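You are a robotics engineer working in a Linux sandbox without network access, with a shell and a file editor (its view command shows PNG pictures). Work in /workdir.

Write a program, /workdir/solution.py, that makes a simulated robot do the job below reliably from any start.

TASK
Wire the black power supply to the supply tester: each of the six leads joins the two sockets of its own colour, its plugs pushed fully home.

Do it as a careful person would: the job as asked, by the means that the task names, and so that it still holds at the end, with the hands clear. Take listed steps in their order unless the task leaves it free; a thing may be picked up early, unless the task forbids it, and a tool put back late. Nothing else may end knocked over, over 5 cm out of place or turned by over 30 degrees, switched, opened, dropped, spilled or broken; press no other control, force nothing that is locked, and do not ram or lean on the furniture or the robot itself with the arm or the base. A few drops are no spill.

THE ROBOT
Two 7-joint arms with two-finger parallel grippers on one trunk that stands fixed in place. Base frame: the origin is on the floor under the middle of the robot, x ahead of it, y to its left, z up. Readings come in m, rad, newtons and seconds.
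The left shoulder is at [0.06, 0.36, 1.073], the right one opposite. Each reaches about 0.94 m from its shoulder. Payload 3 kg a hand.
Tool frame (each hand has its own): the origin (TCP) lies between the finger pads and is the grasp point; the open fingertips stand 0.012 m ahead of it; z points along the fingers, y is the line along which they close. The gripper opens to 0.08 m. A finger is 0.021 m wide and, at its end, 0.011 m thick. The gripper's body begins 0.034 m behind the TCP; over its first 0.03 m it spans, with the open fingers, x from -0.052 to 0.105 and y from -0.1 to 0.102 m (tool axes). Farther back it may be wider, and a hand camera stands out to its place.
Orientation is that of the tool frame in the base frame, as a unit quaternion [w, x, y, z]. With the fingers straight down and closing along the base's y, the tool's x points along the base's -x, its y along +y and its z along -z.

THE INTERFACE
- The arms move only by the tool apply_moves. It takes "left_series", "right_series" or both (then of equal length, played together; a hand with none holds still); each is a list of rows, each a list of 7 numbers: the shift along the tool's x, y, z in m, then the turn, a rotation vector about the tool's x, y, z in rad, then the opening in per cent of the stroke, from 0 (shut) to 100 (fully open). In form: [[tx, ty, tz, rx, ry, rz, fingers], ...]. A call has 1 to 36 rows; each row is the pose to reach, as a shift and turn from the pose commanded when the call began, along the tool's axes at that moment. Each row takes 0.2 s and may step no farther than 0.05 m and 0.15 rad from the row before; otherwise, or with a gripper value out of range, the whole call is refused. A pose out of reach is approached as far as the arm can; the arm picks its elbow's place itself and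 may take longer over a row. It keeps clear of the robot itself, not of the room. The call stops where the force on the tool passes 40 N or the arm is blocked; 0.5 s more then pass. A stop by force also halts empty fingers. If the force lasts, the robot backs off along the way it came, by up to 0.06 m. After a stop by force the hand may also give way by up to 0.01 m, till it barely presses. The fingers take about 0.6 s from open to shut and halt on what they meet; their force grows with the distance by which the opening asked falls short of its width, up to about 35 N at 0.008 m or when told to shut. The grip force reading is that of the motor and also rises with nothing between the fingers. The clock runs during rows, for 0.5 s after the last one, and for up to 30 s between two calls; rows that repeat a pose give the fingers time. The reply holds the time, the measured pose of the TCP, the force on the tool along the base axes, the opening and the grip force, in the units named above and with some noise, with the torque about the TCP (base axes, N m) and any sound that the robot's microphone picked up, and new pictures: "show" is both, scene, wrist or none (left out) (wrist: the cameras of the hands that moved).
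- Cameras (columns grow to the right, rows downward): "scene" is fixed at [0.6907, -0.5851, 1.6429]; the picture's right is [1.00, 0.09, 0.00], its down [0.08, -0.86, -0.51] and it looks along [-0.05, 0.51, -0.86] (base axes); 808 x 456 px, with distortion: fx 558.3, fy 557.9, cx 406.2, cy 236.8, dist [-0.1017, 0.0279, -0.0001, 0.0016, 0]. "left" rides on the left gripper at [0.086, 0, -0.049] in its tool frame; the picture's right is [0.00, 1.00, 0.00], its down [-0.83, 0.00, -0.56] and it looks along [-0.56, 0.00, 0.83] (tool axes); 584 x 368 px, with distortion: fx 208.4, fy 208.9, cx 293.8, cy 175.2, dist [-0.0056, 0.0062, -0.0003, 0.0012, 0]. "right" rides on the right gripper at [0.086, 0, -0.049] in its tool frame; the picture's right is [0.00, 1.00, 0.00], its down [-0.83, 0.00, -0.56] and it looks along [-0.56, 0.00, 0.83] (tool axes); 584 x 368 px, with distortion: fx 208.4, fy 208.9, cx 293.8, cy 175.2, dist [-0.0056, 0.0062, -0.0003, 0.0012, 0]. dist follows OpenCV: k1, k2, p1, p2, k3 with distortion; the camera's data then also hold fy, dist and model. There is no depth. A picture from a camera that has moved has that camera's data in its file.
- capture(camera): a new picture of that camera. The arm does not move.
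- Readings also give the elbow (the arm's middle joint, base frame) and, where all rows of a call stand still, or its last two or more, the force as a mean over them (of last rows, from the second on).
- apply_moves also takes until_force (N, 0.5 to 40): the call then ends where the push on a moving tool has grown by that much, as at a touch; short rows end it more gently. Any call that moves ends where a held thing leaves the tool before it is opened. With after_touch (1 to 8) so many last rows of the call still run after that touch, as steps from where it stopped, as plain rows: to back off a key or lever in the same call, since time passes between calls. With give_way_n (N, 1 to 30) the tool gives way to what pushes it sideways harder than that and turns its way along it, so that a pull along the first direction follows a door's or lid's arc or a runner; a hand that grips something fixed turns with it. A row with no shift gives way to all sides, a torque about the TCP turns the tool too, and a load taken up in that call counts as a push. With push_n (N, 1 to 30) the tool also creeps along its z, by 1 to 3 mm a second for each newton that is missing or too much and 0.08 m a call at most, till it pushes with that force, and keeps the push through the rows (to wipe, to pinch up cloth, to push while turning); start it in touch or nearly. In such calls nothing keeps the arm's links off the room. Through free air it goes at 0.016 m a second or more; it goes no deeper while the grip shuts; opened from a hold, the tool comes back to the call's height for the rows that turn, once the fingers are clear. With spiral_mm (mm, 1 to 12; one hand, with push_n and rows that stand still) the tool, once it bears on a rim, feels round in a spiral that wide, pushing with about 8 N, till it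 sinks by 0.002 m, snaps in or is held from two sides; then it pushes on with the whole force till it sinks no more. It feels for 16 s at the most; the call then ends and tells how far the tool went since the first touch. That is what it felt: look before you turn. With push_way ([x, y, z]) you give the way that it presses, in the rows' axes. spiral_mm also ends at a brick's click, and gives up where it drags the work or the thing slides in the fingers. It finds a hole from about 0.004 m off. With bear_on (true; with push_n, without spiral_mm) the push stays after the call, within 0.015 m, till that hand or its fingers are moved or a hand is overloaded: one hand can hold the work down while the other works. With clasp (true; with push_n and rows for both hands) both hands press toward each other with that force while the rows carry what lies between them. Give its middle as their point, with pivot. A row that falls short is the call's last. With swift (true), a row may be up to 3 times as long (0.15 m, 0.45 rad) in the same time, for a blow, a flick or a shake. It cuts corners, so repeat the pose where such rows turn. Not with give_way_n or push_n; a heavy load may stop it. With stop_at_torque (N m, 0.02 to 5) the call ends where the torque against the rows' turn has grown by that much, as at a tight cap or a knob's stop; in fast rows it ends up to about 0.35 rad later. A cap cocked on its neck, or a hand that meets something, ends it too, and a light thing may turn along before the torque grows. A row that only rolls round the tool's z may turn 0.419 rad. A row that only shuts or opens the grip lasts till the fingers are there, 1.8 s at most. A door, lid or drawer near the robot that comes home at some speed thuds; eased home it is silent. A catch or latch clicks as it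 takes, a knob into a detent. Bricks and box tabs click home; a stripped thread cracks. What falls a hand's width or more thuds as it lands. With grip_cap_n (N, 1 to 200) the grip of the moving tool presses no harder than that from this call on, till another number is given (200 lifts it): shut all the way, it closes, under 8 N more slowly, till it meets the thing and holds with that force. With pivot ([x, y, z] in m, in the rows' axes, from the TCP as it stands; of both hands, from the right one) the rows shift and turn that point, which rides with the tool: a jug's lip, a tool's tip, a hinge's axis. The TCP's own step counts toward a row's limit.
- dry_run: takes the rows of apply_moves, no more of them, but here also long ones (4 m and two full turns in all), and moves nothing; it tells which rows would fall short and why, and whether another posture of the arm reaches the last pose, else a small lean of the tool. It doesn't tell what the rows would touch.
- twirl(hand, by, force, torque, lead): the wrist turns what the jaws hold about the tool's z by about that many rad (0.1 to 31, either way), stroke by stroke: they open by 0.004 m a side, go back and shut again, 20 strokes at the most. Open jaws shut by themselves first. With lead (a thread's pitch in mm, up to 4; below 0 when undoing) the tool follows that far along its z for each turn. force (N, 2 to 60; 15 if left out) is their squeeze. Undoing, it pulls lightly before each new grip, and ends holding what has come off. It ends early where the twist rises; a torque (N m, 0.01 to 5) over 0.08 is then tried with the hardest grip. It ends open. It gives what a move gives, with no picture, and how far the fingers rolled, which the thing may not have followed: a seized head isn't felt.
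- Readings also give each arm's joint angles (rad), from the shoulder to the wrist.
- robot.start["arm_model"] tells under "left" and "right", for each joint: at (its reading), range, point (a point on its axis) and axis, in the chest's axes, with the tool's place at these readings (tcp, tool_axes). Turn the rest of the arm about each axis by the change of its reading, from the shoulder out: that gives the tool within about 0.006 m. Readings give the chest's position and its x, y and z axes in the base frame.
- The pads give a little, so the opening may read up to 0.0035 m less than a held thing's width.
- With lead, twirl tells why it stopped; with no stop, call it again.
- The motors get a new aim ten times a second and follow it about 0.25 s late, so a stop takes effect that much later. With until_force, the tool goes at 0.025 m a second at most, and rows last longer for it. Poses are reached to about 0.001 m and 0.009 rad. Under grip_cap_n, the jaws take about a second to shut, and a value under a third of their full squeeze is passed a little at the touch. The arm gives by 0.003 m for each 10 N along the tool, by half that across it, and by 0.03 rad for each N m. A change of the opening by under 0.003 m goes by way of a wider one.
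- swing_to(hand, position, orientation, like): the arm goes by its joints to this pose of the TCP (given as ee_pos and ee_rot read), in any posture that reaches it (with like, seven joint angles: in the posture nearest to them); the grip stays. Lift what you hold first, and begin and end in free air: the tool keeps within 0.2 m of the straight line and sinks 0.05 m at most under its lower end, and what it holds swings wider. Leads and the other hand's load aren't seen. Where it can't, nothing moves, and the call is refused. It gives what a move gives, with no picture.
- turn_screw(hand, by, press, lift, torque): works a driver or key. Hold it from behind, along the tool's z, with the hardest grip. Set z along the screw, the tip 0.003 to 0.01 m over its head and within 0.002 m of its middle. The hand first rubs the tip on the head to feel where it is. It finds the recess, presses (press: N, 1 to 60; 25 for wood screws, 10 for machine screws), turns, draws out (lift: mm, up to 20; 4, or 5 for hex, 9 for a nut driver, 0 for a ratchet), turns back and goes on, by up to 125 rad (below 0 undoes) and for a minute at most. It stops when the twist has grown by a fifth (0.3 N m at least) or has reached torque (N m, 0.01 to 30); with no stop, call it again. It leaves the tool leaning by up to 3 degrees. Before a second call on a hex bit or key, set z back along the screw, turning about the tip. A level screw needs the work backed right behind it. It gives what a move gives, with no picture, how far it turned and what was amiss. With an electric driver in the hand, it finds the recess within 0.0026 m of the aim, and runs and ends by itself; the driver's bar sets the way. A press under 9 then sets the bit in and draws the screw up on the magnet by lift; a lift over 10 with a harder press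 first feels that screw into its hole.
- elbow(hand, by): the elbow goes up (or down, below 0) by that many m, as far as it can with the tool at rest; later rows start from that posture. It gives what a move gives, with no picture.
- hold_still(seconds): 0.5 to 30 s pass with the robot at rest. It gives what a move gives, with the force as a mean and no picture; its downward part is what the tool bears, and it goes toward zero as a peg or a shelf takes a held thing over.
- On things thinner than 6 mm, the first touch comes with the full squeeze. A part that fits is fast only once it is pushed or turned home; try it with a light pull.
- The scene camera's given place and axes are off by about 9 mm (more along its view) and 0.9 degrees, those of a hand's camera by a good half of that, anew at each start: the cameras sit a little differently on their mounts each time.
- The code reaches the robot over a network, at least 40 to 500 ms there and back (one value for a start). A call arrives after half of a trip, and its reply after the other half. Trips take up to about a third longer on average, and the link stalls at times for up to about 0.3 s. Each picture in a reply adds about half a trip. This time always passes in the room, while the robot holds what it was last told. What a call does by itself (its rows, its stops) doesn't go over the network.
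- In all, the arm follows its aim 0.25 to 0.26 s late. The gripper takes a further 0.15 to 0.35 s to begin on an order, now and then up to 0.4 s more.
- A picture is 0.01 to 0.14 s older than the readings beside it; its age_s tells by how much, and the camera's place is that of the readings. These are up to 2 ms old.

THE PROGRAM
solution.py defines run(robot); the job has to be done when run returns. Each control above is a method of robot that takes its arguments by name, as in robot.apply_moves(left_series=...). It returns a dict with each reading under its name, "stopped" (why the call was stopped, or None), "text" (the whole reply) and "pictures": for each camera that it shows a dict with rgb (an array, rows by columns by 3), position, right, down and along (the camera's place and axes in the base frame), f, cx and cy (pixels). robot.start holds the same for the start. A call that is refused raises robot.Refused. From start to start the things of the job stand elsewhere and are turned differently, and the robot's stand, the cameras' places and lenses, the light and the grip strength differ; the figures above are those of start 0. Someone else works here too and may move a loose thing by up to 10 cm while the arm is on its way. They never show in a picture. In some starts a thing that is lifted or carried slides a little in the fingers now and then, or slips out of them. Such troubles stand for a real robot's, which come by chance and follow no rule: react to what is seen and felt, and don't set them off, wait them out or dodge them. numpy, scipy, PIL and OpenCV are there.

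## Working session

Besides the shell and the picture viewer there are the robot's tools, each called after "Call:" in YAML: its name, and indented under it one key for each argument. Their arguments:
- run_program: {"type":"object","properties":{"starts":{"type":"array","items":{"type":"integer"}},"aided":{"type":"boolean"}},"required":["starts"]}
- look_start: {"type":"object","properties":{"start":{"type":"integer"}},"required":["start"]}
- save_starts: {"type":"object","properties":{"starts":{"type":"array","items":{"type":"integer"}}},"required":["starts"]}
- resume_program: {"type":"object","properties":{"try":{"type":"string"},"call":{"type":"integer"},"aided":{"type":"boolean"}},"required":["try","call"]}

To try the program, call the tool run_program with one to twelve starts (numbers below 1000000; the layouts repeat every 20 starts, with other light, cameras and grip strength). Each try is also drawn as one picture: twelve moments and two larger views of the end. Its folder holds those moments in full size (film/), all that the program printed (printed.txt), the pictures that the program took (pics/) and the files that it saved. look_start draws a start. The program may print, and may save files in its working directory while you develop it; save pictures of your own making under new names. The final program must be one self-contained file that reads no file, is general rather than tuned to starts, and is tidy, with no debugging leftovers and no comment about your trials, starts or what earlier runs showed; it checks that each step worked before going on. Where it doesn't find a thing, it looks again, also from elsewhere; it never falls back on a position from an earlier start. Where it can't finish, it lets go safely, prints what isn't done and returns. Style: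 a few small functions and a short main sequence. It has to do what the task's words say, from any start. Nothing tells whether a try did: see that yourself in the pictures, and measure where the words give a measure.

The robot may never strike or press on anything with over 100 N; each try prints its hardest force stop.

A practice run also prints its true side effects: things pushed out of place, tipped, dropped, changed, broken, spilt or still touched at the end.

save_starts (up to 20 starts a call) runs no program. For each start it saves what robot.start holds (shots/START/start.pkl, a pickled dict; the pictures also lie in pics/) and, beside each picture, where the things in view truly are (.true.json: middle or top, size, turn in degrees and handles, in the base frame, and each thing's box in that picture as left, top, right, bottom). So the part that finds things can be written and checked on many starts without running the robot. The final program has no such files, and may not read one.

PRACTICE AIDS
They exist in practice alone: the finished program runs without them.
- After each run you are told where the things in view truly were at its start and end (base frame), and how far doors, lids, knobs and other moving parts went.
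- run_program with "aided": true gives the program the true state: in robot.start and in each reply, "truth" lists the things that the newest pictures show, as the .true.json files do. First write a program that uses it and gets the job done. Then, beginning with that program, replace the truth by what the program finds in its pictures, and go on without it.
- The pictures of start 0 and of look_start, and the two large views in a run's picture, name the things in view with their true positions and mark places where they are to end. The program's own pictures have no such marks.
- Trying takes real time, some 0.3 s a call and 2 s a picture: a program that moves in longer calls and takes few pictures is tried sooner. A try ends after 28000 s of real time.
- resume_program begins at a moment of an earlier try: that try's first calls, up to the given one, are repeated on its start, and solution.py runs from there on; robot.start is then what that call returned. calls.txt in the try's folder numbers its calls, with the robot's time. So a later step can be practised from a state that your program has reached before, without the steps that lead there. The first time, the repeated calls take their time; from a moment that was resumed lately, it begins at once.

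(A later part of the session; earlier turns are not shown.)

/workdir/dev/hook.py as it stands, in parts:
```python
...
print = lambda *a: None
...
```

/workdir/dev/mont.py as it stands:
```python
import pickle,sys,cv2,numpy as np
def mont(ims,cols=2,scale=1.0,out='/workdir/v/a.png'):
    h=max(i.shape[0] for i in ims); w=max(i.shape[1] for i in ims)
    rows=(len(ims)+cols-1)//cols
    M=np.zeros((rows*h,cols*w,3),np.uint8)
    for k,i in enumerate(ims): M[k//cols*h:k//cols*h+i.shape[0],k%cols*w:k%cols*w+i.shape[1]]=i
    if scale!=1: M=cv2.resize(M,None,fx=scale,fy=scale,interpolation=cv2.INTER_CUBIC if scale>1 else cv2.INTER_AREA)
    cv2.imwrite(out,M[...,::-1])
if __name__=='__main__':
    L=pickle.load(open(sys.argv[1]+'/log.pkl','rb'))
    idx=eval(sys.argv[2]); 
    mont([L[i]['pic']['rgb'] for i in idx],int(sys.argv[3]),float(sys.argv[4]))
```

```bash
cd /workdir; cat src/k_steps.py; cat dev/hook.py; cat dev/mk
```

```text
# ---------------------------------------------------------------- steps

def survey(crew, middle):
    """Look at the bench from all round a spot on it, and bring what is known up to date."""
    bench = crew.bench
    for y, size in sorted(grid(np.arange(-0.1, 0.21, 0.05), (1, 0.7)), key=lambda tour: abs(tour[0] - middle) - 0.2 * tour[1]):
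        poses = [bench.frame @ shift(x, y + size * side, 0.2) @ lean(tilt) for x, side, tilt in TOUR]
        arm = crew.approach(poses)
        if arm:
            break
    else:
        raise Setback("no arm can look over the bench")
    views = [arm.look(goal) for goal in poses]
    note("SURVEY", middle, y, size, arm.side)
    for view in views[2:4]:
        bench.find_tray(view)
    for device in DEVICES:
        bench.track(views[1], device)
    bench.check_seated(views)
    crew.scene = Scene(bench, views)
    return crew.scene


def pinch(arm, tool, opening, tolerance):
    """Lower the fingers to within a tolerance of a grasp and shut them; returns the width."""
    arm.opening = opening
    over = shift(z=0.022) @ tool
    arm.go(raised(over, arm.aim[2, 3]), rest=1)
    arm.go(over, until_force=5)
    arm.settle(over)
    goal = shift(z=-0.022) @ arm.aim
    free = arm.move(goal, stride=0.003, until_force=7)
    short = arm.pose[2, 3] - tool[2, 3]
    note("pinch", opening, free, vector_of(between(tool, arm.pose))[:3], arm.pose[2, 3], arm.reading("ft_force"))
    if short > tolerance:
        raise Setback("the fingers came down on something")
    if not free:
        arm.go(shift(z=max(0.0, short - 0.002)) @ goal)
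    return arm.grip(0)


def release(arm, margin, *way_out):
    arm.grip(float(arm.reading("width")) + 2 * margin)
    arm.move(*way_out)


def let_go(arm, bench):
    """Open the fingers a little, rise off the bench, and open them wide so that no cable stays between them."""
    release(arm, 0.005, shift(z=0.02) @ arm.aim)
    arm.grip(max(arm.opening, 0.035))
    arm.move(raised(arm.aim, bench.height + SAFE))


def lower(arm, tool):
    """Bring what the fingers hold down to a pose of the tool, as far as it goes freely."""
    if not arm.move(tool, until_force=4):
        arm.move(shift(z=tool[2, 3] - arm.aim[2, 3]) @ arm.aim, until_force=4)


def tug(tried):
    """The pull (N) at which to give up moving a lead: little at first, as it may be caught on one that is home."""
    return min(2.4 + 0.2 * len(tried), 4.5)


def haul(crew, move, tried):
    """Move a lead by its cable; tells whether an arm could reach it."""
    bench, (_, end, k, opening, route, _) = crew.bench, move
    arm = crew.approach([raised(route[0], bench.height + CARRY)] + route)
    if not arm:
        return False
    note("HAUL", end.colour, k, move.cost, vector_of(bench.local(route[0] @ lean(0)))[[0, 1, 5]].round(3), "to", vector_of(bench.local(route[-1] @ lean(0)))[[0, 1, 5]].round(3), "lift", tip_height(bench, route[2]))
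    plan_note(move)
    tried.append(pose(end.trail[k]))
    view = arm.look()
    if sample(np.uint8(grown(view.mask(end.colour), 4)), view.project(end.trail[k - 1:k + 2])).sum() < 2:
        raise Setback(f"the {end.colour} cable is no longer where it was")
    width = pinch(arm, route[0], opening, 0.007)
    note("  width", width)
    if not 0.001 < width < 0.0075:
        let_go(arm, bench)
        raise Setback(f"the fingers missed the {end.colour} cable")
    free = arm.move(*route[1:-1], until_force=tug(tried))
    note("  hauled", free, arm.reading("ft_force"), arm.reading("width"))
    lower(arm, route[-1] if free else shift(z=route[-1][2, 3] - arm.aim[2, 3]) @ arm.aim)
    let_go(arm, bench)
    return True


def pick(arm, bench, end, grip):
    """Take hold of a plug from above it; returns the plug's pose in the hand."""
    colour = end.colour
    plugs = [plug for plug, _ in bench.loose_plugs(arm.look(), colour)]
    plug = min(plugs, key=lambda other: distance(other, end.plug), default=None)
    if plug is None or distance(plug, end.plug) > 0.007 or abs(heading_of(between(end.plug, plug))) > 0.25:
        raise Setback(f"the {colour} plug is not where it was")
    width = pinch(arm, plug @ grip_on(grip.tilt) @ grip.aside, grip.opening, 0.008)
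    note("  width", width, WIDTH[colour])
    if not -0.003 < width - WIDTH[colour] < 0.0005:
        let_go(arm, bench)
        raise Setback(f"the fingers closed to {width:.4f} m on the {colour} plug")
    held = between(arm.pose, plug)
    return shift(held[0, 3], 0, held[2, 3]) @ np.linalg.inv(lean(grip.tilt))


def check_hold(view, colour, held, tolerance):
    """The plug's pose in the hand; the picture overrules the grasp where they differ by over the tolerance."""
    if abs(view.width - WIDTH[colour]) > 0.004:
        raise Setback(f"the {colour} plug slipped out of the fingers")
    plug, share = fit_plug(view, colour, view.tool @ held, (0.003, 0.001, 0.003, 0.01, 0.08, 0.02), reaches=(12, 6, 3, 2))
    change = vector_of(between(view.tool @ held, plug))
    note("hold", share, (change[:3] * 1000).round(1), np.degrees(change[3:]).round(1), truth_error(colour, view.tool @ held))
    if share < 0.25:
        raise Setback(f"the {colour} plug sits askew in the fingers")
    slide = change[:3] * (1, 0, 1) + (0, 0, 0.0015)
    return held @ pose(slide) if share > 0.5 and np.linalg.norm(slide) > tolerance else held


def push(arm, socket, colour, goals, **search):
    """Push along a socket's axis while the tool goes through the goals."""
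    way = socket[:3, 0] @ arm.aim[:3, :3]
    arm.move(*goals, rest=3, push_n=24 if colour == "white" else 18, push_way=way.tolist(), **search)


def push_home(arm, socket, colour, held, search):
    """Set the plug before its socket, feel for the opening and push; tells whether it latched."""
    ready = socket @ shift(-NOSE - 0.004) @ np.linalg.inv(held)
    over = pose(-0.004 * socket[:3, 0]) @ ready
    arm.go(raised(over, arm.aim[2, 3]), over, until_force=6)
    arm.go(ready)
    arm.settle(ready)
    note("ready", vector_of(between(socket, arm.pose @ held)), arm.reading("ft_force"))
    push(arm, socket, colour, [arm.aim], spiral_mm=search)
    latched = arm.heard("snap")
    note("pushed", latched, vector_of(between(socket, arm.pose @ held)), arm.reading("ft_force"))
    if not latched and between(socket, arm.pose @ held)[0, 3] > -0.0065:
        arm.move(pose(0.011 * socket[:3, 0]) @ arm.aim, rest=1)
        latched = arm.heard("snap")
        note("pushed", latched, vector_of(between(socket, arm.pose @ held)), arm.reading("ft_force"), "again")
        arm.move(pose(-0.002 * socket[:3, 0]) @ arm.pose)
    return latched


def leave(arm, bench, socket):
    release(arm, 0.003, raised(pose(-0.008 * socket[:3, 0]) @ arm.aim, bench.height + SAFE))


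def plug_in(arm, bench, device, colour, held):
    """Carry a held plug to its socket, push it home and let go."""
    for tolerance, search in ((0.004, 4), (0.002, 6)):
        sighting = sighting_pose(bench, bench.socket(device, colour))
        view = arm.look(raised(arm.aim, bench.height + CARRY), sighting, until_force=5)
        note("sight", arm.reading("ft_force"), arm.reading("width"))
        held = check_hold(view, colour, held, tolerance)
        if not bench.track(view, device):
            raise Setback(f"the {device}'s sockets cannot be made out")
        socket = bench.socket(device, colour)
        if push_home(arm, socket, colour, held, search):
            bench.panels[device] = bench.panels[device] @ shift(between(socket, arm.pose @ held)[0, 3])
            bench.filled.add((device, colour))
            return leave(arm, bench, socket)
        arm.go(pose(-0.025 * socket[:3, 0]) @ arm.aim, stride=0.013)
    raise Setback(f"the {colour} plug does not latch in the {device}")


@contextlib.contextmanager
def holding(arm, bench, colour, held, refuge):
    """If anything goes wrong meanwhile, lay the plug in the hand down at a refuge on the bench."""
    try:
        yield
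    except TROUBLE:
        tool = shift(z=0.001) @ refuge @ np.linalg.inv(held)
        if arm.reading("width") > WIDTH[colour] - 0.004:
            arm.move(*(raised(point, bench.height + CARRY) for point in (arm.aim, tool)), until_force=6)
            lower(arm, tool)
        let_go(arm, bench)
        raise


def connect(crew, move, tried):
    """Pick up a plug and plug it in; tells whether an arm could reach it."""
    bench, (_, end, device, grip, detour) = crew.bench, move
    arm = crew.approach(carry_route(bench, end.plug, bench.socket(device, end.colour), grip.tilt, [detour]))
    if not arm:
        return False
    note("PICK", end.colour, device, move.cost, vector_of(bench.local(end.plug))[[0, 1, 5]].round(3), grip.tilt, grip.cost, "via", bench.local(detour)[:2, 3].round(3))
    plan_note(move)
    tried.append(end.plug)
    held = pick(arm, bench, end, grip)
    with holding(arm, bench, end.colour, held, end.plug):
        arm.go(raised(arm.aim, bench.height + CARRY), detour, until_force=tug(tried) + 0.5)
        plug_in(arm, bench, device, end.colour, held)
    return True


def straighten(crew, device, colour, skew, draw):
    """Rock a cocked plug home, or draw it out and plug it in anew; tells whether a hand could get at it."""
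    bench, socket = crew.bench, crew.bench.socket(device, colour)
    plug = socket @ shift(-0.002, np.clip(skew / 2, -0.005, 0.005))
    grip = next(iter(plug_grips(crew.scene, colour, plug)), None)
    arm = grip and crew.approach(carry_route(bench, plug, socket, grip.tilt))
    note("RESEAT", device, colour, skew, draw, bool(grip), bool(arm))
    if not arm:
        return False
    held = np.linalg.inv(grip_on(grip.tilt))
    width = pinch(arm, plug @ grip_on(grip.tilt) @ grip.aside, grip.opening, 0.004)
    arm.go(pose(-between(socket, arm.pose @ held)[1, 3] * socket[:3, 1]) @ arm.aim)
    if draw:
        arm.move(pose(-0.014 * socket[:3, 0]) @ arm.aim, stride=0.004, rest=1)
    note("  RESEAT", width, arm.heard("pop"), arm.reading("ft_force"), vector_of(between(socket, arm.pose @ held)))
    if arm.heard("pop"):
        bench.filled.remove((device, colour))
        with holding(arm, bench, colour, held, shift(z=bench.height + THICK / 2 - socket[2, 3]) @ socket @ shift(-0.07)):
            arm.go(pose(-0.012 * socket[:3, 0]) @ arm.aim)
            plug_in(arm, bench, device, colour, held)
    else:
        turns = np.sign(skew) * np.array([0, 0.07, -0.04, 0.07, 0])
        push(arm, socket, colour, [socket @ level((0, 0, 0), turn) @ between(socket, arm.aim) for turn in turns], stride=0.002)
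        note("  RESEAT pushed", arm.reading("ft_force"), vector_of(between(socket, arm.pose @ held)))
        arm.relax()
        leave(arm, bench, socket)
    return True


def inspect(crew, repairs):
    """Look along both panels and set right the plugs that a tug at their leads has cocked."""
    for middle in (0.2, -0.03):
        for _ in range(5):
            try:
                scene = survey(crew, middle)
                skews = {place: scene.skew(*place) for place in sorted(crew.bench.filled) if repairs[place] < 3}
                note("SKEWS", {place[0][0] + place[1][0]: round(float(skew) * 1000, 1) for place, skew in skews.items()})
                for place in (place for place in skews if abs(skews[place]) > 0.004):
                    repairs[place] += 1
                    if straighten(crew, *place, skews[place], repairs[place] > 1):
                        break
                else:
                    break
            except TROUBLE as setback:
                recover(crew, setback)


def recover(crew, setback):
    note("SETBACK", setback, "" if isinstance(setback, Setback) else _tb.format_exc()[-500:])
    print(f"Trying again: {setback}.")
    crew.withdraw()


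def advance(crew, colour, tried, setbacks):
    """Look at a lead; plug in one of its ends, or else bring it to where one can be picked up."""
    for _ in range(2):
        middle = crew.scene.whereabouts(colour) if crew.scene else 0.25
        scene = survey(crew, 0.6 * middle + 0.08 * np.sin(2 * setbacks))
        if abs(scene.whereabouts(colour) - middle) < 0.12:
            break
    lead = Lead(scene, colour)
    note("ENDS", colour, [(end.first, end.plug is not None, seen_from(crew.bench.frame, end.trail[0])[:2].round(3).tolist(), "".join(".#"[int(c)] for c in end.covered)) for end in lead.ends])
    for move in moves(crew, lead, tried):
        if move.cost > 0.9 + 0.4 * setbacks:
            raise Setback(f"no good way shows to get at the {colour} lead")
        if (connect if isinstance(move, Carry) else haul)(crew, move, tried):
            return
    raise Setback(f"no arm can get at the {colour} lead")


def wire(crew, colours, attempts, tried):
    """Work on leads in their order until they are in; one that takes many attempts has to wait for the others."""
    setbacks = 0
    while setbacks < 16 and (waiting := [colour for colour in colours if crew.bench.missing(colour) and attempts[colour] < 30]):
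        colour = min(waiting, key=lambda colour: (colour in UPPER, attempts[colour] // 12))
        attempts[colour] += 1
        try:
            advance(crew, colour, tried[colour], setbacks)
            setbacks = 0
        except TROUBLE as setback:
            recover(crew, setback)
            setbacks += 1


def run(robot):
    try:
        crew = Crew(robot)
    except Setback as setback:
        return print(f"Nothing is wired: {setback}.")
    attempts, repairs, tried = collections.Counter(), collections.Counter(), collections.defaultdict(list)
    for colours in (LOWER, COLOURS, COLOURS, COLOURS):
        if any(crew.bench.missing(colour) for colour in colours):
            wire(crew, colours, attempts, tried)
            inspect(crew, repairs)
    crew.withdraw()
    note("DONE", len(crew.bench.filled), [(colour, crew.bench.missing(colour)) for colour in COLOURS if crew.bench.missing(colour)])
    for colour in COLOURS:
        for device in crew.bench.missing(colour):
            print(f"Not done: the {colour} lead is not plugged into the {device}.")

# ================================================================ DEV HOOKS
import pickle as _pickle, time as _time, traceback as _tb
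LOG = []
LIMIT_T, LIMIT_S = 2600, 14
NOW = {}
_View_init = View.__init__
def _init(self, picture, mount=np.zeros(6), tool=None, width=0.08):
    _View_init(self, picture, mount, tool, width)
    self.index = len(LOG)
    LOG.append(dict(pic=picture, mount=mount, tool=tool, width=width, truth=NOW.get('truth'), tag='>'.join(f.name for f in _tb.extract_stack()[-5:-1]), time=NOW.get('time'), call=NOW.get('n')))
View.__init__ = _init
np.set_printoptions(suppress=True, linewidth=200)
NOTES = []
print = lambda *a: None
def note(*a):
    NOTES.append(' '.join(map(str, ['[%s %.0f v%d]' % (NOW.get('n'), NOW.get('time', 0), len(LOG) - 1), *[np.round(x, 4) if isinstance(x, (np.ndarray, float, np.floating)) else x for x in a]])))
def truth_error(colour, plug):
    T = [t for t in NOW.get('truth') or [] if t['name'] == colour + ' plug']
    if not T: return ''
    t = min(T, key=lambda t: np.linalg.norm(t['centre'] - plug[:3, 3]))
    e = vector_of(between(level(t['centre'], np.radians(t['yaw'] + 90)) @ shift(0.0125), plug))
    return 'err %s %.0f tilt %s' % ((e[:3] * 1000).round(1), np.degrees(e[5]), t['tilt'])
class Spy:
    def __init__(self, robot):
        self.r, self.start, self.Refused = robot, robot.start, robot.Refused
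        NOW.update(n=0, time=robot.start['time'], truth=robot.start.get('truth'))
    def __getattr__(self, name):
        def call(**kw):
            r = getattr(self.r, name)(**kw)
            NOW['n'] += 1
            if NOW['time'] > LIMIT_T or sum('SETBACK' in l for l in NOTES) > LIMIT_S: raise RuntimeError('dev limit')
            NOW['time'] = r.get('time', NOW['time'])
            if r.get('truth'): NOW['truth'] = r['truth']
            if name != 'dry_run' and (r.get('stopped') or r.get('heard')):
                note('  ', name, r.get('heard'), str(r.get('stopped'))[:110], [l[:80] for l in r['text'].split('\n') if 'first touch' in l])
            return r
        return call
SCENES = []
_Scene_init = Scene.__init__
def _sinit(self, bench, views):
    _Scene_init(self, bench, views)
    SCENES.append(dict(views=[v.index for v in views], panels=dict(bench.panels), filled=set(bench.filled), tray=list(bench.tray), mat=np.packbits(bench.mat)))
    note('SCENE', len(SCENES) - 1, len(self.points))
Scene.__init__ = _sinit
_run = run
def run(robot):
    t = _time.process_time()
    try:
        _run(Spy(robot))
    except Exception:
        note('CRASH', _tb.format_exc()[-600:] if 'dev limit' not in _tb.format_exc() else 'limit')
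    finally:
        note('cpu', _time.process_time() - t)
        open('notes.txt', 'w').write('\n'.join(NOTES) + '\n')
        for e in LOG:
            e['pic'] = dict(e['pic'], rgb=cv2.imencode('.png', e['pic']['rgb'])[1])
        for k in range(0, len(LOG), 60):
            _pickle.dump(LOG[k:k + 60], open('log%02d.pkl' % (k // 60), 'wb'))
        _pickle.dump(SCENES, open('scenes.pkl', 'wb'))
def plan_note(move):
    SCENES[-1]['move'] = dict({k: tuple(v) if isinstance(v, tuple) else v for k, v in move._asdict().items()}, kind=type(move).__name__)
#!/bin/bash
cd /workdir; cat src/[a-z]_*.py "$@" dev/hook.py > solution.py
```

```bash
cd /workdir; cat src/c_view.py src/d_panel.py src/e_plug.py
```

```text
# ---------------------------------------------------------------- pictures

def sample(image, pixels, outside=0):
    maps = np.asarray(pixels, np.float32).reshape(-1, np.shape(pixels)[-2], 2)
    mode = cv2.INTER_LINEAR if image.dtype == np.float32 else cv2.INTER_NEAREST
    values = cv2.remap(image, maps, None, mode, borderValue=outside)
    return values.reshape(np.shape(pixels)[:-1] + image.shape[2:])


def paint(image, outlines, value=1):
    """Fill the convex hull of each set of pixel positions."""
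    for points in outlines:
        hull = cv2.convexHull(np.round(np.clip(points, -3000, 3000) * 16).astype(np.int32))
        cv2.fillConvexPoly(image, hull, value, shift=4)
    return image


def grown(mask, radius):
    size = 2 * int(round(radius)) + 1
    return cv2.dilate(mask.astype(np.uint8), cv2.getStructuringElement(cv2.MORPH_ELLIPSE, (size, size))) > 0


def finger_parts(width):
    """Convex pieces of the two fingers, in the tool frame."""
    parts = []
    for side in (1, -1):
        tip = grid((-FINGER_HALF, FINGER_HALF), side * (width / 2 + np.array([0, FINGER_THICK])), (-0.011, FINGER_TIP))
        knee = grid((-FINGER_HALF, FINGER_HALF), side * (width / 2 + np.array([0.003, FINGER_THICK + KNEE])), (-0.045, -0.024))
        parts += [tip, np.r_[tip[tip[:, 2] < 0], knee]]
    return parts


class View:
    """A picture with its camera, and a label for each pixel: a lead's colour, BARE or HIDDEN."""

    def __init__(self, picture, mount=np.zeros(6), tool=None, width=0.08):
        self.picture, self.mount, self.tool, self.width = picture, mount, tool, float(width)
        axes = Rotation.from_matrix(np.column_stack([picture[k] for k in ("right", "down", "along")]))
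        self.nominal = pose(picture["position"], axes.as_rotvec())
        self.matrix = np.array([[picture["f"], 0, picture["cx"]], [0, picture["fy"], picture["cy"]], [0, 0, 1]])
        self.classify()

    @property
    def camera(self):
        return nudged(self.nominal, self.mount)

    def project(self, points, mount=None):
        camera = self.camera if mount is None else nudged(self.nominal, mount)
        local = (np.asarray(points, float) - camera[:3, 3]) @ camera[:3, :3]
        x, y = (np.clip(local[..., k] / np.maximum(local[..., 2], 1e-4), -2.5, 2.5) for k in (0, 1))
        k1, k2, p1, p2, k3 = self.picture["dist"]
        r = x * x + y * y
        scale = 1 + r * (k1 + r * (k2 + r * k3))
        bent = np.stack([x * scale + 2 * p1 * x * y + p2 * (r + 2 * x * x),
                         y * scale + 2 * p2 * x * y + p1 * (r + 2 * y * y)], -1)
        return bent * self.matrix.diagonal()[:2] + self.matrix[:2, 2]

    def ground(self, pixels, height):
        """Where the rays through the pixels meet a level plane."""
        flat = cv2.undistortPoints(np.asarray(pixels, float).reshape(-1, 1, 2), self.matrix,
                                   np.array(self.picture["dist"], float)).reshape(-1, 2)
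        camera = self.camera
        rays = np.c_[flat, np.ones(len(flat))] @ camera[:3, :3].T
        return camera[:3, 3] + rays * (height - camera[2, 3]) / np.minimum(rays[:, 2:], -1e-3)

    def rectified(self, image, corner, cell, shape):
        """An image's values on a grid of cells in the x-y plane of a pose: rows along x, columns along y."""
        plane = between(self.camera, corner)[:3, (1, 0, 3)] * (cell, cell, 1)
        maps = cv2.initUndistortRectifyMap(self.matrix, np.array(self.picture["dist"], float),
                                           np.linalg.inv(plane), np.eye(3), shape[::-1], cv2.CV_32FC1)
        return cv2.remap(image, *maps, cv2.INTER_NEAREST, borderValue=HIDDEN)

    def scale(self, point):
        """Pixels per metre at a point."""
        return self.matrix[0, 0] / max(0.02, between(self.camera, pose(point))[2, 3])

    def gripper_mask(self):
        mask = np.zeros(self.picture["rgb"].shape[:2], np.uint8)
        if self.tool is not None:
            parts = finger_parts(self.width) + finger_parts(self.width + 0.006)
            paint(mask, [self.project(carry(self.tool, part)) for part in parts])
            mask[int(self.project(carry(self.tool, (0.018, 0, -0.036)))[1]) - 3:] = 1
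        return mask > 0

    def classify(self):
        """Balance the colours on the grey-green mat, then label the pixels by hue."""
        rgb = cv2.GaussianBlur(self.picture["rgb"].astype(np.float32), (0, 0), 0.6) + 1
        hidden = self.gripper_mask()
        hue, saturation, value = cv2.split(cv2.cvtColor(rgb, cv2.COLOR_RGB2HSV))
        redness = rgb[..., 0] / rgb[..., 1]
        dull = (saturation < 0.3) & (value > 50) & ~hidden & (rgb[..., 2] < 1.08 * rgb[..., 1])
        floor = np.percentile(redness[dull], 8) if dull.any() else 1
        mat = dull & (redness < floor + 0.05)
        self.rgb = rgb / (np.median(rgb[mat], 0) / MAT_TINT if mat.any() else 128).astype(np.float32)
        hue, saturation, value = cv2.split(cv2.cvtColor(self.rgb, cv2.COLOR_RGB2HSV))
        neutral = (self.rgb[..., 0] > 0.915 * self.rgb[..., 1]) & (saturation < 0.25) & (value > 0.6)
        self.labels = np.full(hue.shape, BARE, np.int16)
        self.labels[grown(~grown(~neutral, 1), 1)] = COLOURS.index("white")
        for colour, middle in HUES.items():
            near = np.abs((hue - middle + 180) % 360 - 180) < (16 if colour in ("red", "yellow") else 26)
            self.labels[near & (saturation > 0.38) & (value > 0.25)] = COLOURS.index(colour)
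        self.labels[hidden] = HIDDEN
        self.mat = (np.abs(hue - 160) < 45) & (saturation > 0.1) & (saturation < 0.3) & (value > 0.5) & ~hidden

    def over_mat(self, margin):
        """The pixels within the mat's outline, widened by about margin (m)."""
        solid = np.argwhere(~grown(~self.mat, 4))[:, ::-1]
        outline = paint(np.zeros(self.mat.shape, np.uint8), [solid] if len(solid) else [])
        return grown(outline, 2 + 800 * margin)

    def mask(self, colour):
        return self.labels == COLOURS.index(colour)

    def edges(self, colour, points, outward, reach):
        """Where a colour ends along each outward direction (px from the point), and if it does."""
        steps = np.arange(-reach - 2, reach + 2.25, 0.5)
        pixels = points[:, None] + steps[:, None] * outward[:, None]
        labels = sample(self.labels, pixels, HIDDEN)
        inside = (labels == COLOURS.index(colour)).astype(float)
        count = len(steps) - 8
        drop = sum(inside[:, k:k + count] - inside[:, 8 - k:8 - k + count] for k in range(4)) / 4
        best = np.argmax(drop - 0.25 * np.abs(steps[4:-4]) / reach, 1)
        window = best[:, None] + np.arange(9)
        rgb = np.take_along_axis(sample(self.rgb, pixels), window[..., None], 1)
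        contrast = rgb[:, :2].mean(1) - rgb[:, -2:].mean(1)
        fall = np.maximum(-np.diff(np.einsum("nkc,nc->nk", rgb, contrast), axis=1), 1e-9) ** 2
        offset = (fall * (steps[window[:, 1:]] - 0.25)).sum(1) / fall.sum(1)
        seen = (np.take_along_axis(labels, window, 1) != HIDDEN).all(1)
        return offset, seen & (drop[np.arange(len(best)), best] > 0.7), seen


class Outline:
    """Model points on a colour's border, matched to the edges that a picture shows there."""

    def __init__(self, view, colour, placed, points, outward, reach):
        self.view, pixels = view, view.project(carry(placed, points))
        offset, found, seen = view.edges(colour, pixels, outward, reach)
        self.points, self.outward, self.seen = points[found], outward[found], seen.sum()
        self.targets = (pixels + offset[:, None] * outward)[found]

    def misfit(self, placed, mount=None):
        return ((self.targets - self.view.project(carry(placed, self.points), mount)) * self.outward).sum(1)


def fit(residuals, spread, firm=lambda step: ()):
    """Parameters, expected within spread of zero, that minimise the residuals (px) robustly, the firm ones plainly."""
    def cost(x):
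        r = residuals(x * spread)
        return np.r_[np.sign(r) * np.sqrt(np.log1p((r / 0.5) ** 2)), x, firm(x * spread)]
    return least_squares(cost, np.zeros(len(spread)), method="lm", diff_step=1e-4, max_nfev=30 * len(spread)).x * spread


def normals(view, points, along, middle):
    """Unit directions in the picture across edges through the points, away from middle."""
    pixels = view.project(points)
    tangent = view.project(points + 0.001 * along) - pixels
    across = tangent[:, ::-1] * (1, -1) / (np.linalg.norm(tangent, axis=1, keepdims=True) + 1e-9)
    return across * np.sign(((pixels - view.project(middle)) * across).sum(1, keepdims=True))


# ---------------------------------------------------------------- sockets

def socket_on(device, colour):
    return shift(0, *DEVICES[device]["sockets"][colour])


def frame_points(device, colour, inset=0.0):
    """Points round a socket's coloured frame in the panel's frame, with the edges' directions."""
    half = (WIDTH[colour] / 2 + FRAME_RIM - inset, FRAME_HEIGHT / 2 - inset)
    across = grid((0,), np.linspace(-0.8, 0.8, 6) * half[0], (half[1], -half[1]))
    upright = grid((0,), (half[0], -half[0]), np.linspace(-0.75, 0.75, 4) * half[1])
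    along = np.repeat([(0, 1, 0), (0, 0, 1)], (len(across), len(upright)), 0)
    return carry(socket_on(device, colour), np.r_[across, upright]), along


def search_panel(view, device, height):
    """The best guess at a panel from blobs of its colours, and how well its frames match (0 to 1)."""
    spots = []
    for colour in HUES:
        _, _, stats, middles = cv2.connectedComponentsWithStats(view.mask(colour).astype(np.uint8))
        blobs = middles[1:][(stats[1:, 4] > 8) & (stats[1:, 4] < 5000)]
        y, z = DEVICES[device]["sockets"][colour]
        spots += [(*p[:2], y) for p in (view.ground(blobs, height + z) if len(blobs) else ())]
    if not spots:
        return None, 0.0
    turns = np.radians(np.arange(0, 360, 2.0))
    x, y, side = (np.repeat(column, len(turns)) for column in np.transpose(spots))
    turns = np.tile(turns, len(spots))
    left = np.c_[-np.sin(turns), np.cos(turns), 0 * turns]
    origins = np.c_[x, y, 0 * x + height] - side[:, None] * left
    facing = np.cross(left, view.camera[:3, 3] - origins)[:, 2] > 0.02
    origins, left, turns = origins[facing], left[facing], turns[facing]
    score = np.zeros(len(turns))
    for colour in HUES:
        points = np.r_[frame_points(device, colour, 0.003)[0][::2], frame_points(device, colour, -0.008)[0][::3]]
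        world = origins[:, None] + points[:, 1, None] * left[:, None] + points[:, 2, None] * (0, 0, 1)
        mask = cv2.GaussianBlur(view.mask(colour).astype(np.float32), (0, 0), 1)
        hits = np.concatenate([sample(mask, part) for part in np.array_split(view.project(world), 1 + len(turns) // 30000)])
        score += np.minimum(0.7, hits[:, :10].mean(1) - hits[:, 10:].mean(1)) / (0.7 * len(HUES))
    best = np.argmax(score)
    return level(origins[best], turns[best]), score[best]


def panel_outlines(view, device, panel, filled, reach):
    """The frames' borders in a picture; of a filled socket only the part above its plug."""
    outlines = []
    eye = between(panel, view.camera)[:3, 3]
    for colour, (y, z) in DEVICES[device]["sockets"].items():
        sight = eye - (0, y, z)
        if -sight[0] < 0.22 * np.linalg.norm(sight):
            continue
        points, along = frame_points(device, colour)
        keep = points[:, 2] > (z + THICK / 2 if (device, colour) in filled else -1)
        outward = normals(view, carry(panel, points[keep]), along[keep] @ panel[:3, :3].T, carry(panel, (0, y, z)))
        outlines.append(Outline(view, colour, panel, points[keep], outward, reach))
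    return outlines


def moved_panel(panel, step):
    return panel @ level((step[0], step[1], 0), step[2])


def fit_panel(view, device, panel, filled):
    """A panel's pose refined on one picture, and the number of border points that agree."""
    for reach in (6, 3, 2):
        outlines = panel_outlines(view, device, panel, filled, reach)
        if sum(len(o.points) for o in outlines) < 8:
            return panel, 0
        step = fit(lambda s: np.concatenate([o.misfit(moved_panel(panel, s)) - s[3] for o in outlines]),
                   np.array([0.005, 0.005, 0.01, 0.2]))
        panel = moved_panel(panel, step)
    return panel, sum(int((np.abs(o.misfit(panel)) < 0.8).sum()) for o in outlines)


def fingertips(views):
    """The two black fingertips and where the pictures show them; nothing unless both stand out alike."""
    view, dark = views[0], np.max([view.rgb.mean(2) for view in views], 0) < 0.6
    tips = carry(view.tool, grid((0,), np.array([-1, 1]) * (view.width / 2 + 0.006), (0,)))
    _, _, stats, middles = cv2.connectedComponentsWithStats(np.uint8(grown(~grown(~dark, 3), 3)))
    gaps, blobs = cKDTree(middles).query(view.project(tips))
    clear = gaps.max() < 55 and np.ptp(stats[blobs, 4]) < 0.2 * stats[blobs, 4].max()
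    return (tips, middles[blobs]) if clear else (tips[:0], middles[:0])


def fit_mount(views, panels, filled, free_height):
    """Adjust a hand camera's mount and both panels to all views; returns the panels and the error (px)."""
    mount, names = views[0].mount, list(panels)
    tips, pixels = fingertips(views)
    own = {(k, name): fit_panel(view, name, panels[name], filled)[0] for k, view in enumerate(views) for name in names}
    spread = np.r_[[0.005] * 3, [0.008] * 3, 0.003 if free_height else 1e-5, 0.2, [0.01, 0.01, 0.03] * len(names)]
    for reach in (4, 4, 2, 2):
        outlines = [(name, outline) for k, view in enumerate(views) for name in names
                    for outline in panel_outlines(view, name, own.pop((k, name), panels[name]), filled, reach)]

        def placed(step):
            return {name: shift(z=step[6]) @ moved_panel(panels[name], step[8 + 3 * k:]) for k, name in enumerate(names)}

        def residuals(step):
            moved = placed(step)
            return np.concatenate([[]] + [o.misfit(moved[name], mount + step[:6]) - step[7] for name, o in outlines])

        step = fit(residuals, spread, lambda step: 4 * (views[0].project(tips, mount + step[:6]) - pixels)[:, 0].sum())
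        errors = np.abs(residuals(step))
        panels = placed(step)
        mount += step[:6]
    return panels, np.median(errors) if len(errors) > 150 else np.inf


# ---------------------------------------------------------------- plugs

def plug_parts(colour):
    """Corners of a plug's body, nose, fan of wires and first stretch of cable."""
    half, nose, cable = WIDTH[colour] / 2, NOSE_HEIGHT[colour] / 2, (-0.0025, 0.0025)
    fan = grid((-BODY,), (0.003 - half, half - 0.003), (-nose / 2, nose / 2))
    return [grid((-BODY, 0), (-half, half), (-THICK / 2, THICK / 2)),
            grid((0, NOSE), (0.002 - half, half - 0.002), (-nose, nose)),
            np.r_[fan, grid((-BODY - FAN,), cable, cable)],
            grid((-BODY - FAN, -BODY - FAN - 0.014), cable, cable)]


def silhouette(view, colour, plug, parts=slice(None)):
    return paint(np.zeros(view.labels.shape, np.uint8),
                 [view.project(carry(plug, part)) for part in plug_parts(colour)[parts]]) > 0


class Matcher:
    """Compares the bench round a spot with a plug lying there at any heading, on a 1 mm grid."""

    SIZE, SLACK = 144, 24
    HEADINGS = np.radians(np.arange(0, 360, 5))

    def __init__(self, view, colour, spot):
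        self.colour, self.spot = COLOURS.index(colour), spot
        x, y = np.meshgrid(*[(np.arange(self.SIZE) - self.SIZE // 2) / 1000] * 2)
        self.pixels = view.project(spot + np.dstack([x, y, 0 * x]))
        eye, parts, templates = view.camera[:3, 3] - spot, plug_parts(colour), []
        blank = np.zeros(x.shape, np.uint8)
        for heading in self.HEADINGS:
            placed = level((0, 0, 0), heading) @ shift(BODY / 2)
            flat = [(eye[:2] + (p[:, :2] - eye[:2]) * eye[2] / (eye[2] - p[:, 2:])) * 1000 + self.SIZE // 2
                    for p in (carry(placed, part) for part in parts)]
            inside, nose, cable = (paint(blank.copy(), shapes) for shapes in (flat, flat[1:2], flat[3:]))
            surround = grown(inside, 3) & (inside == 0) & ~grown(cable, 4)
            inside += nose + cable
            templates.append((0.6 * inside / inside.sum(), 0.4 * surround / surround.sum()))
        self.spectra = np.conj(fft.rfft2(np.float32(templates)))

    def best(self, labels):
        """The score (1 is a perfect match) and the pose of the best match."""
        patch = sample(labels, self.pixels, HIDDEN)
        own = np.float32(patch == self.colour)
        evidence = fft.rfft2(np.float32([own - (patch == BARE), (patch != HIDDEN) - 2 * own]))
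        scores = fft.irfft2((self.spectra * evidence).sum(1))
        offsets = np.arange(-self.SLACK, self.SLACK + 1)
        scores = scores[:, offsets][:, :, offsets]
        k, row, column = np.unravel_index(np.argmax(scores), scores.shape)
        middle = self.spot + np.array([offsets[column], offsets[row], 0]) / 1000
        return scores.max(), level(middle, self.HEADINGS[k]) @ shift(BODY / 2)


def find_plugs(view, colour, height, ignore, count):
    """Up to count plugs of a colour that lie on the bench, as (score, pose), outside the ignored pixels."""
    labels = np.where(ignore, HIDDEN, view.labels).astype(np.int16)
    own = np.float32(labels == COLOURS.index(colour))
    size = view.scale((*view.camera[:2, 3], height)) * min(WIDTH[colour], 0.03)
    blobs = cv2.GaussianBlur(own, (0, 0), 0.3 * size)
    blobs -= 0.7 * cv2.GaussianBlur(np.float32(view.mask(colour)), (0, 0), 1.2 * size)
    matchers, found = [], []
    while len(matchers) < count + 3 and blobs.max() > 0.22:
        at = cv2.minMaxLoc(blobs)[3]
        cv2.circle(blobs, at, int(size), 0, -1)
        matchers.append(Matcher(view, colour, view.ground([at], height + THICK / 2)[0]))
    while matchers and len(found) < count:
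        score, plug = max((matcher.best(labels) for matcher in matchers), key=lambda match: match[0])
        if score < 0.5:
            break
        found.append((score, plug))
        labels[grown(silhouette(view, colour, plug), 1)] = HIDDEN
    return found


def plug_outline(view, colour, plug, others, reach):
    """The border of a plug's body and nose, where no other part of that colour adjoins it."""
    parts, points, outward = plug_parts(colour), [], []
    for k, corners in enumerate(parts[:2]):
        rest = others | silhouette(view, colour, plug, slice(1 - k, 2 - k)) | silhouette(view, colour, plug, slice(2, 4))
        hull = corners[cv2.convexHull(view.project(carry(plug, corners)).astype(np.float32), returnPoints=False)[:, 0]]
        for a, b in zip(hull, np.roll(hull, 1, 0)):
            length = np.linalg.norm(b - a)
            edge = a + np.arange(0.0012, length - 0.001, 0.0012)[:, None] * (b - a) / length
            across = normals(view, carry(plug, edge), plug[:3, :3] @ (b - a) / length, carry(plug, corners.mean(0)))
            clear = sample(rest.astype(np.uint8), view.project(carry(plug, edge)) + 2 * across) == 0
            points.append(edge[clear])
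            outward.append(across[clear])
    return Outline(view, colour, plug, np.concatenate(points), np.concatenate(outward), reach)


def fit_plug(view, colour, plug, spread, others=False, reaches=(5, 3, 2)):
    """A plug's pose refined on its border, and the share of the border that agrees."""
    step = np.zeros(6)
    for reach in reaches:
        outline = plug_outline(view, colour, nudged(plug, step), others, reach)
        if len(outline.points) < 12:
            return plug, 0.0
        step = fit(lambda s: outline.misfit(nudged(plug, s)), np.array(spread))
    return nudged(plug, step), (np.abs(outline.misfit(nudged(plug, step))) < 1).sum() / max(outline.seen, 25)
```

```bash
cd /workdir; ls; ls dev; cat dev/lib.py; cat dev/t49.py; ls tries 2>/dev/null | tail -15
```

```text
cache
dev
pics
runs
shots
solution.py
src
src_010
src_011
src_017
src_019
start0
v
base.py
cache.py
cam.py
cmp.py
crop.py
e1.py
e2.py
e3.py
e4.py
e5.py
ed.py
ev.py
hook.py
kin.py
lib.py
m1.py
m2.py
m3.py
m4.py
m5.py
mk
mont.py
n
panels.pkl
pl.py
recon.py
rod1.py
rod2.py
rod3.py
rs
s
sc.py
show.py
smoke.py
story.py
t1.py
t10.py
t11.py
t12.py
t13.py
t14.py
t15.py
t16.py
t17.py
t18.py
t19.py
t2.py
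t20.py
t21.py
t22.py
t23.py
t24.py
t3.py
t30.py
t31.py
t32.py
t33.py
t34.py
t35.py
t4.py
t40.py
t41.py
t42.py
t43.py
t44.py
t45.py
t46.py
t47.py
t48.py
t49.py
t5.py
t6.py
t7.py
t8.py
t9.py
x_latch.py
x_swap.py
import os,glob,sys,pickle,json,time
sys.path.insert(0,'/workdir/dev')
from mont import mont
exec(compile(''.join(open(f).read() for f in sorted(glob.glob('/workdir/src/[a-z]_*.py'))),'sol','exec'))
PAL=np.array([dict(white=[255,255,255],blue=[40,90,255],green=[0,200,0],red=[255,0,0],yellow=[255,220,0],purple=[170,50,220])[c] for c in COLOURS]+[[90,40,40],[30,30,30]],np.uint8)
def note(*a): print(*a)
def truth_error(*a): return ''
def labimg(v): return PAL[v.labels]
def start(i): return pickle.load(open(f'/workdir/shots/{i}/start.pkl','rb'))
def rpose(r,h):
    return pose(r[h+'_ee_pos'],Rotation.from_quat(np.roll(r[h+'_ee_rot'],-1)).as_rotvec())
def loadlog(run):
    L=[e for f in sorted(glob.glob(f'/workdir/runs/{run}/log*.pkl')) for e in pickle.load(open(f,'rb'))]
    for e in L: e['pic']=dict(e['pic'],rgb=cv2.imdecode(e['pic']['rgb'],1))
    return L
def view_of(e,mount=None): return View(e['pic'],e['mount'] if mount is None else mount,e['tool'],e['width'])
def truth_plugs(truth,colour):
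    return [level(t['centre'],np.radians(t['yaw']+90))@shift(0.0125) for t in truth if t['name']==colour+' plug']
def draw_plug(img,v,colour,plug,k=1,col=(0,255,255)):
    for part in plug_parts(colour):
        h=cv2.convexHull(np.round((v.project(carry(plug,part))*k+(k-1)/2)*16).astype(np.int32))
        cv2.polylines(img,[h],True,col,1,cv2.LINE_AA,4)
class FakeRobot:
    def __init__(s,i): s.start=start(i%20)
def fake_crew(i,tester,supply,filled=()):
    c=Crew(FakeRobot(i)); c.bench.panels=dict(tester=level(tester[:3],tester[3]),supply=level(supply[:3],supply[3])); c.bench.filled=set(filled); return c
np.set_printoptions(suppress=True,linewidth=200,precision=3)
def draw_scene(scene,trails=(),plugs=(),tools=(),k=1000):
    F=scene.bench.frame; pts=seen_from(F,scene.points); col=scene.colours.astype(int)
    im=np.zeros((int(.48*k)+int(.13*k),int(.82*k),3),np.uint8)+40
    px=lambda p:(int((0.41-p[1])*k),int((0.13-p[0])*k))
    o=np.argsort(pts[:,2])
    for p,c in zip(pts[o],col[o]):
        s=0.45+0.55*min(1,p[2]/0.05)
        cv2.circle(im,px(p),1,(PAL[c]*s).tolist(),-1)
        cv2.circle(im,(px(p)[0],int((.6-p[2])*k)),1,PAL[c].tolist(),-1)
    for foot,size in scene.bench.cases():
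        c=seen_from(F,carry(foot,np.array([(-.5,-.5,0),(.5,-.5,0),(.5,.5,0),(-.5,.5,0)])*size))
        cv2.polylines(im,[np.array([px(p) for p in c])],True,(150,150,150),1)
    for t in trails:
        for p in seen_from(F,t): cv2.circle(im,px(p),1,(0,255,255),-1)
        cv2.circle(im,px(seen_from(F,t)[0]),4,(0,255,255),1)
    for colour,plug in plugs:
        for part in plug_parts(colour)[:3]:
            cv2.polylines(im,[cv2.convexHull(np.array([px(p) for p in seen_from(F,carry(plug,part))],np.int32))],True,(255,128,0),1)
    for tool,op in tools:
        for part in finger_parts(op)[::2]:
            cv2.polylines(im,[cv2.convexHull(np.array([px(p) for p in seen_from(F,carry(tool,part))],np.int32))],True,(255,0,255),1)
    return im
def load_scene(run,k,L=None):
    L=L or loadlog(run); S=pickle.load(open(f'/workdir/runs/{run}/scenes.pkl','rb'))[k]
    P=S['panels']; crew=fake_crew(int(run.split('start')[1]),vector_of(P['tester'])[[0,1,2,5]],vector_of(P['supply'])[[0,1,2,5]],S['filled'])
    crew.bench.tray=S['tray']
    return crew,Scene(crew.bench,[view_of(L[i]) for i in S['views']])
def plan_note(*a): pass
def draw_rod(im,z,col,k=1000,th=1):
    cv2.polylines(im,[np.c_[(0.41-z.imag)*k,(0.13-z.real)*k].astype(np.int32)],False,col,th,cv2.LINE_AA)
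def draw_plan(crew,lead,move):
    b=crew.bench; rod=lead.rod
    tools=[(move.route[0],move.opening),(move.route[-1],.004)] if isinstance(move,Haul) else []
    im=draw_scene(lead.scene,[],[(e.colour,e.plug) for e in lead.ends if e.plug is not None],tools)
    cont=cv2.findContours(np.uint8(lead.scene.shore>0),cv2.RETR_EXTERNAL,cv2.CHAIN_APPROX_SIMPLE)[0]
    for c in cont: c=np.r_[c,c[:1]]; draw_rod(im,(c[:,0,1]+1j*c[:,0,0])*.002+complex(*Scene.CORNER),(70,110,90))
    draw_rod(im,rod.nodes(rod.shape),(0,255,255))
    if move is None: return im[90:480,:720]
    if isinstance(move,Haul):
        s=move.shape; draw_rod(im,b.flat([t[:3,3] for t in move.route]),(255,0,255))
    else:
        via=b.flat(move.detour[:3,3]); so=b.socket(move.device,lead.colour)
        S=foresee_carries(lead,move.end,so,np.tile(rod.shape,(3,1)),np.full(3,via))[1]; s=S[0]
        for x in S[1:]: draw_rod(im,rod.nodes(x),(255,150,150))
        draw_rod(im,np.r_[b.flat(move.end.plug[:3,3]),via,b.flat(carry(so,(-.1,0,0)))],(255,0,255))
    z=rod.nodes(s); draw_rod(im,z,(255,150,150),th=2); draw_rod(im,z[:3],(255,150,150),th=12); draw_rod(im,z[-3:],(150,150,255),th=12)
    im=im[90:480,:720].copy()
    cv2.putText(im,'%s %s %s %.3f'%(type(move).__name__,lead.colour,getattr(move,'device',''),move.cost),(330,20),0,0.55,(0,255,255),1)
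    return im
from lib import *
import lib
lib.note=lambda *a:None
ims=[];Ls={}
for a in sys.argv[1:]:
    run,k,c=a.split(':')
    if run not in Ls: Ls={run:loadlog(run)}
    crew,sc=load_scene(run,int(k),Ls[run]); lead=Lead(sc,c); H=find_holds(crew,lead)
    print(a,[''.join('.#'[int(x)] for x in e.covered) for e in lead.ends],[e.plug is not None for e in lead.ends],sorted({(int(h[1].first),h[2]) for h in H}))
    O=sorted(Hauls(lead,H,{True,False},[]).options(),key=lambda o:o.cost) if H else []
    R=[(round(float(o.cost),2),o.k,int(unhindered(lead,o)),int(leads_on(crew,lead,o)),int(bool(crew.plan([raised(o.route[0],crew.bench.height+CARRY)]+o.route)))) for o in O[:30]]
    print(R[:14]); ok=[o for o,r in zip(O,R) if r[2] and r[4]]
    im=draw_plan(crew,lead,(ok or O or [None])[0]); cv2.putText(im,a,(5,20),0,0.6,(0,255,255),2); ims.append(im)
mont(ims,2,1.0)
```

```bash
cd /workdir/dev; ls ../shots | head -30; ls ../shots/19/pics; python3 - <<'E'
import json,glob
from lib import *
for i in range(20):
    f=glob.glob(f'/workdir/shots/{i}/pics/*scene*.true.json')[0]
    T=json.load(open(f)); T=T['things'] if isinstance(T,dict) and 'things' in T else T
    if i==19:
        for t in T: print({k:v for k,v in t.items() if k!='box'})
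E
```

```text
0
1
10
11
12
13
14
15
16
17
18
19
2
3
4
5
6
7
8
9
000_left.json
000_left.png
000_left.true.json
000_right.json
000_right.png
000_right.true.json
000_scene.json
000_scene.png
000_scene.true.json
{'name': 'white lead', 'centre': [0.314, -0.047, 0.744], 'corners': [[0.422, -0.04, 0.747], [0.396, 0.024, 0.747], [0.232, -0.056, 0.743], [0.247, -0.098, 0.743]], 'top_z': 0.748}
{'name': 'white plug', 'centre': [0.417, 0.032, 0.747], 'size': [0.045, 0.015, 0.043], 'yaw': -68.0, 'tilt': 90, 'foot_top_z': [0.74, 0.755]}
{'name': 'white plug', 'centre': [0.443, -0.032, 0.747], 'size': [0.045, 0.015, 0.043], 'yaw': -68.0, 'tilt': 90, 'foot_top_z': [0.74, 0.755]}
{'name': 'red lead', 'centre': [0.451, -0.164, 0.743], 'corners': [[0.412, -0.239, 0.742], [0.534, -0.103, 0.747], [0.497, -0.072, 0.747], [0.383, -0.216, 0.742]], 'top_z': 0.748}
{'name': 'red plug', 'centre': [0.512, -0.055, 0.747], 'size': [0.023, 0.015, 0.043], 'yaw': -40.0, 'tilt': 90, 'foot_top_z': [0.74, 0.755]}
{'name': 'red plug', 'centre': [0.548, -0.085, 0.747], 'size': [0.023, 0.015, 0.043], 'yaw': -40.0, 'tilt': 90, 'foot_top_z': [0.74, 0.755]}
{'name': 'blue lead', 'centre': [0.523, -0.204, 0.743], 'corners': [[0.471, -0.275, 0.742], [0.607, -0.148, 0.747], [0.579, -0.12, 0.747], [0.451, -0.256, 0.742]], 'top_z': 0.748}
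{'name': 'blue plug', 'centre': [0.595, -0.104, 0.747], 'size': [0.016, 0.015, 0.043], 'yaw': -45.0, 'tilt': 90, 'foot_top_z': [0.74, 0.755]}
{'name': 'blue plug', 'centre': [0.623, -0.132, 0.747], 'size': [0.016, 0.015, 0.043], 'yaw': -45.0, 'tilt': 90, 'foot_top_z': [0.74, 0.755]}
{'name': 'purple lead', 'centre': [0.555, -0.262, 0.743], 'corners': [[0.65, -0.22, 0.747], [0.621, -0.183, 0.747], [0.478, -0.298, 0.742], [0.5, -0.327, 0.742]], 'top_z': 0.748}
{'name': 'purple plug', 'centre': [0.639, -0.169, 0.747], 'size': [0.023, 0.015, 0.043], 'yaw': -53.0, 'tilt': 90, 'foot_top_z': [0.74, 0.755]}
{'name': 'purple plug', 'centre': [0.667, -0.207, 0.747], 'size': [0.023, 0.015, 0.043], 'yaw': -53.0, 'tilt': 90, 'foot_top_z': [0.74, 0.755]}
{'name': 'yellow lead', 'centre': [0.698, -0.389, 0.743], 'corners': [[0.692, -0.474, 0.742], [0.746, -0.299, 0.747], [0.704, -0.287, 0.747], [0.66, -0.469, 0.742]], 'top_z': 0.748}
{'name': 'yellow plug', 'centre': [0.711, -0.265, 0.747], 'size': [0.02, 0.015, 0.043], 'yaw': -16.0, 'tilt': 90, 'foot_top_z': [0.74, 0.755]}
{'name': 'yellow plug', 'centre': [0.753, -0.277, 0.747], 'size': [0.02, 0.015, 0.043], 'yaw': -16.0, 'tilt': 90, 'foot_top_z': [0.74, 0.755]}
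{'name': 'green lead', 'centre': [0.854, -0.397, 0.777], 'corners': [[0.831, -0.466, 0.806], [0.914, -0.323, 0.747], [0.876, -0.311, 0.748], [0.794, -0.44, 0.794]], 'top_z': 0.807}
```

```bash
cd /workdir/dev; python3 - <<'E'
import json,glob
from lib import *
for i in range(20):
    T={}
    for f in glob.glob(f'/workdir/shots/{i}/pics/*.true.json'):
        J=json.load(open(f)); J=J['things'] if isinstance(J,dict) and 'things' in J else J
        for t in J: T[t['name']]=t
    if i==0: print([n for n in T if 'plug' not in n and 'lead' not in n])
    te=[t for n,t in T.items() if 'tester' in n and 'socket' not in n]
    if i in (0,19):
        for n,t in T.items():
            if 'plug' not in n and 'lead' not in n and 'socket' not in n: print('  ',{k:v for k,v in t.items() if k!='box'})
E
```

```text
[]
```

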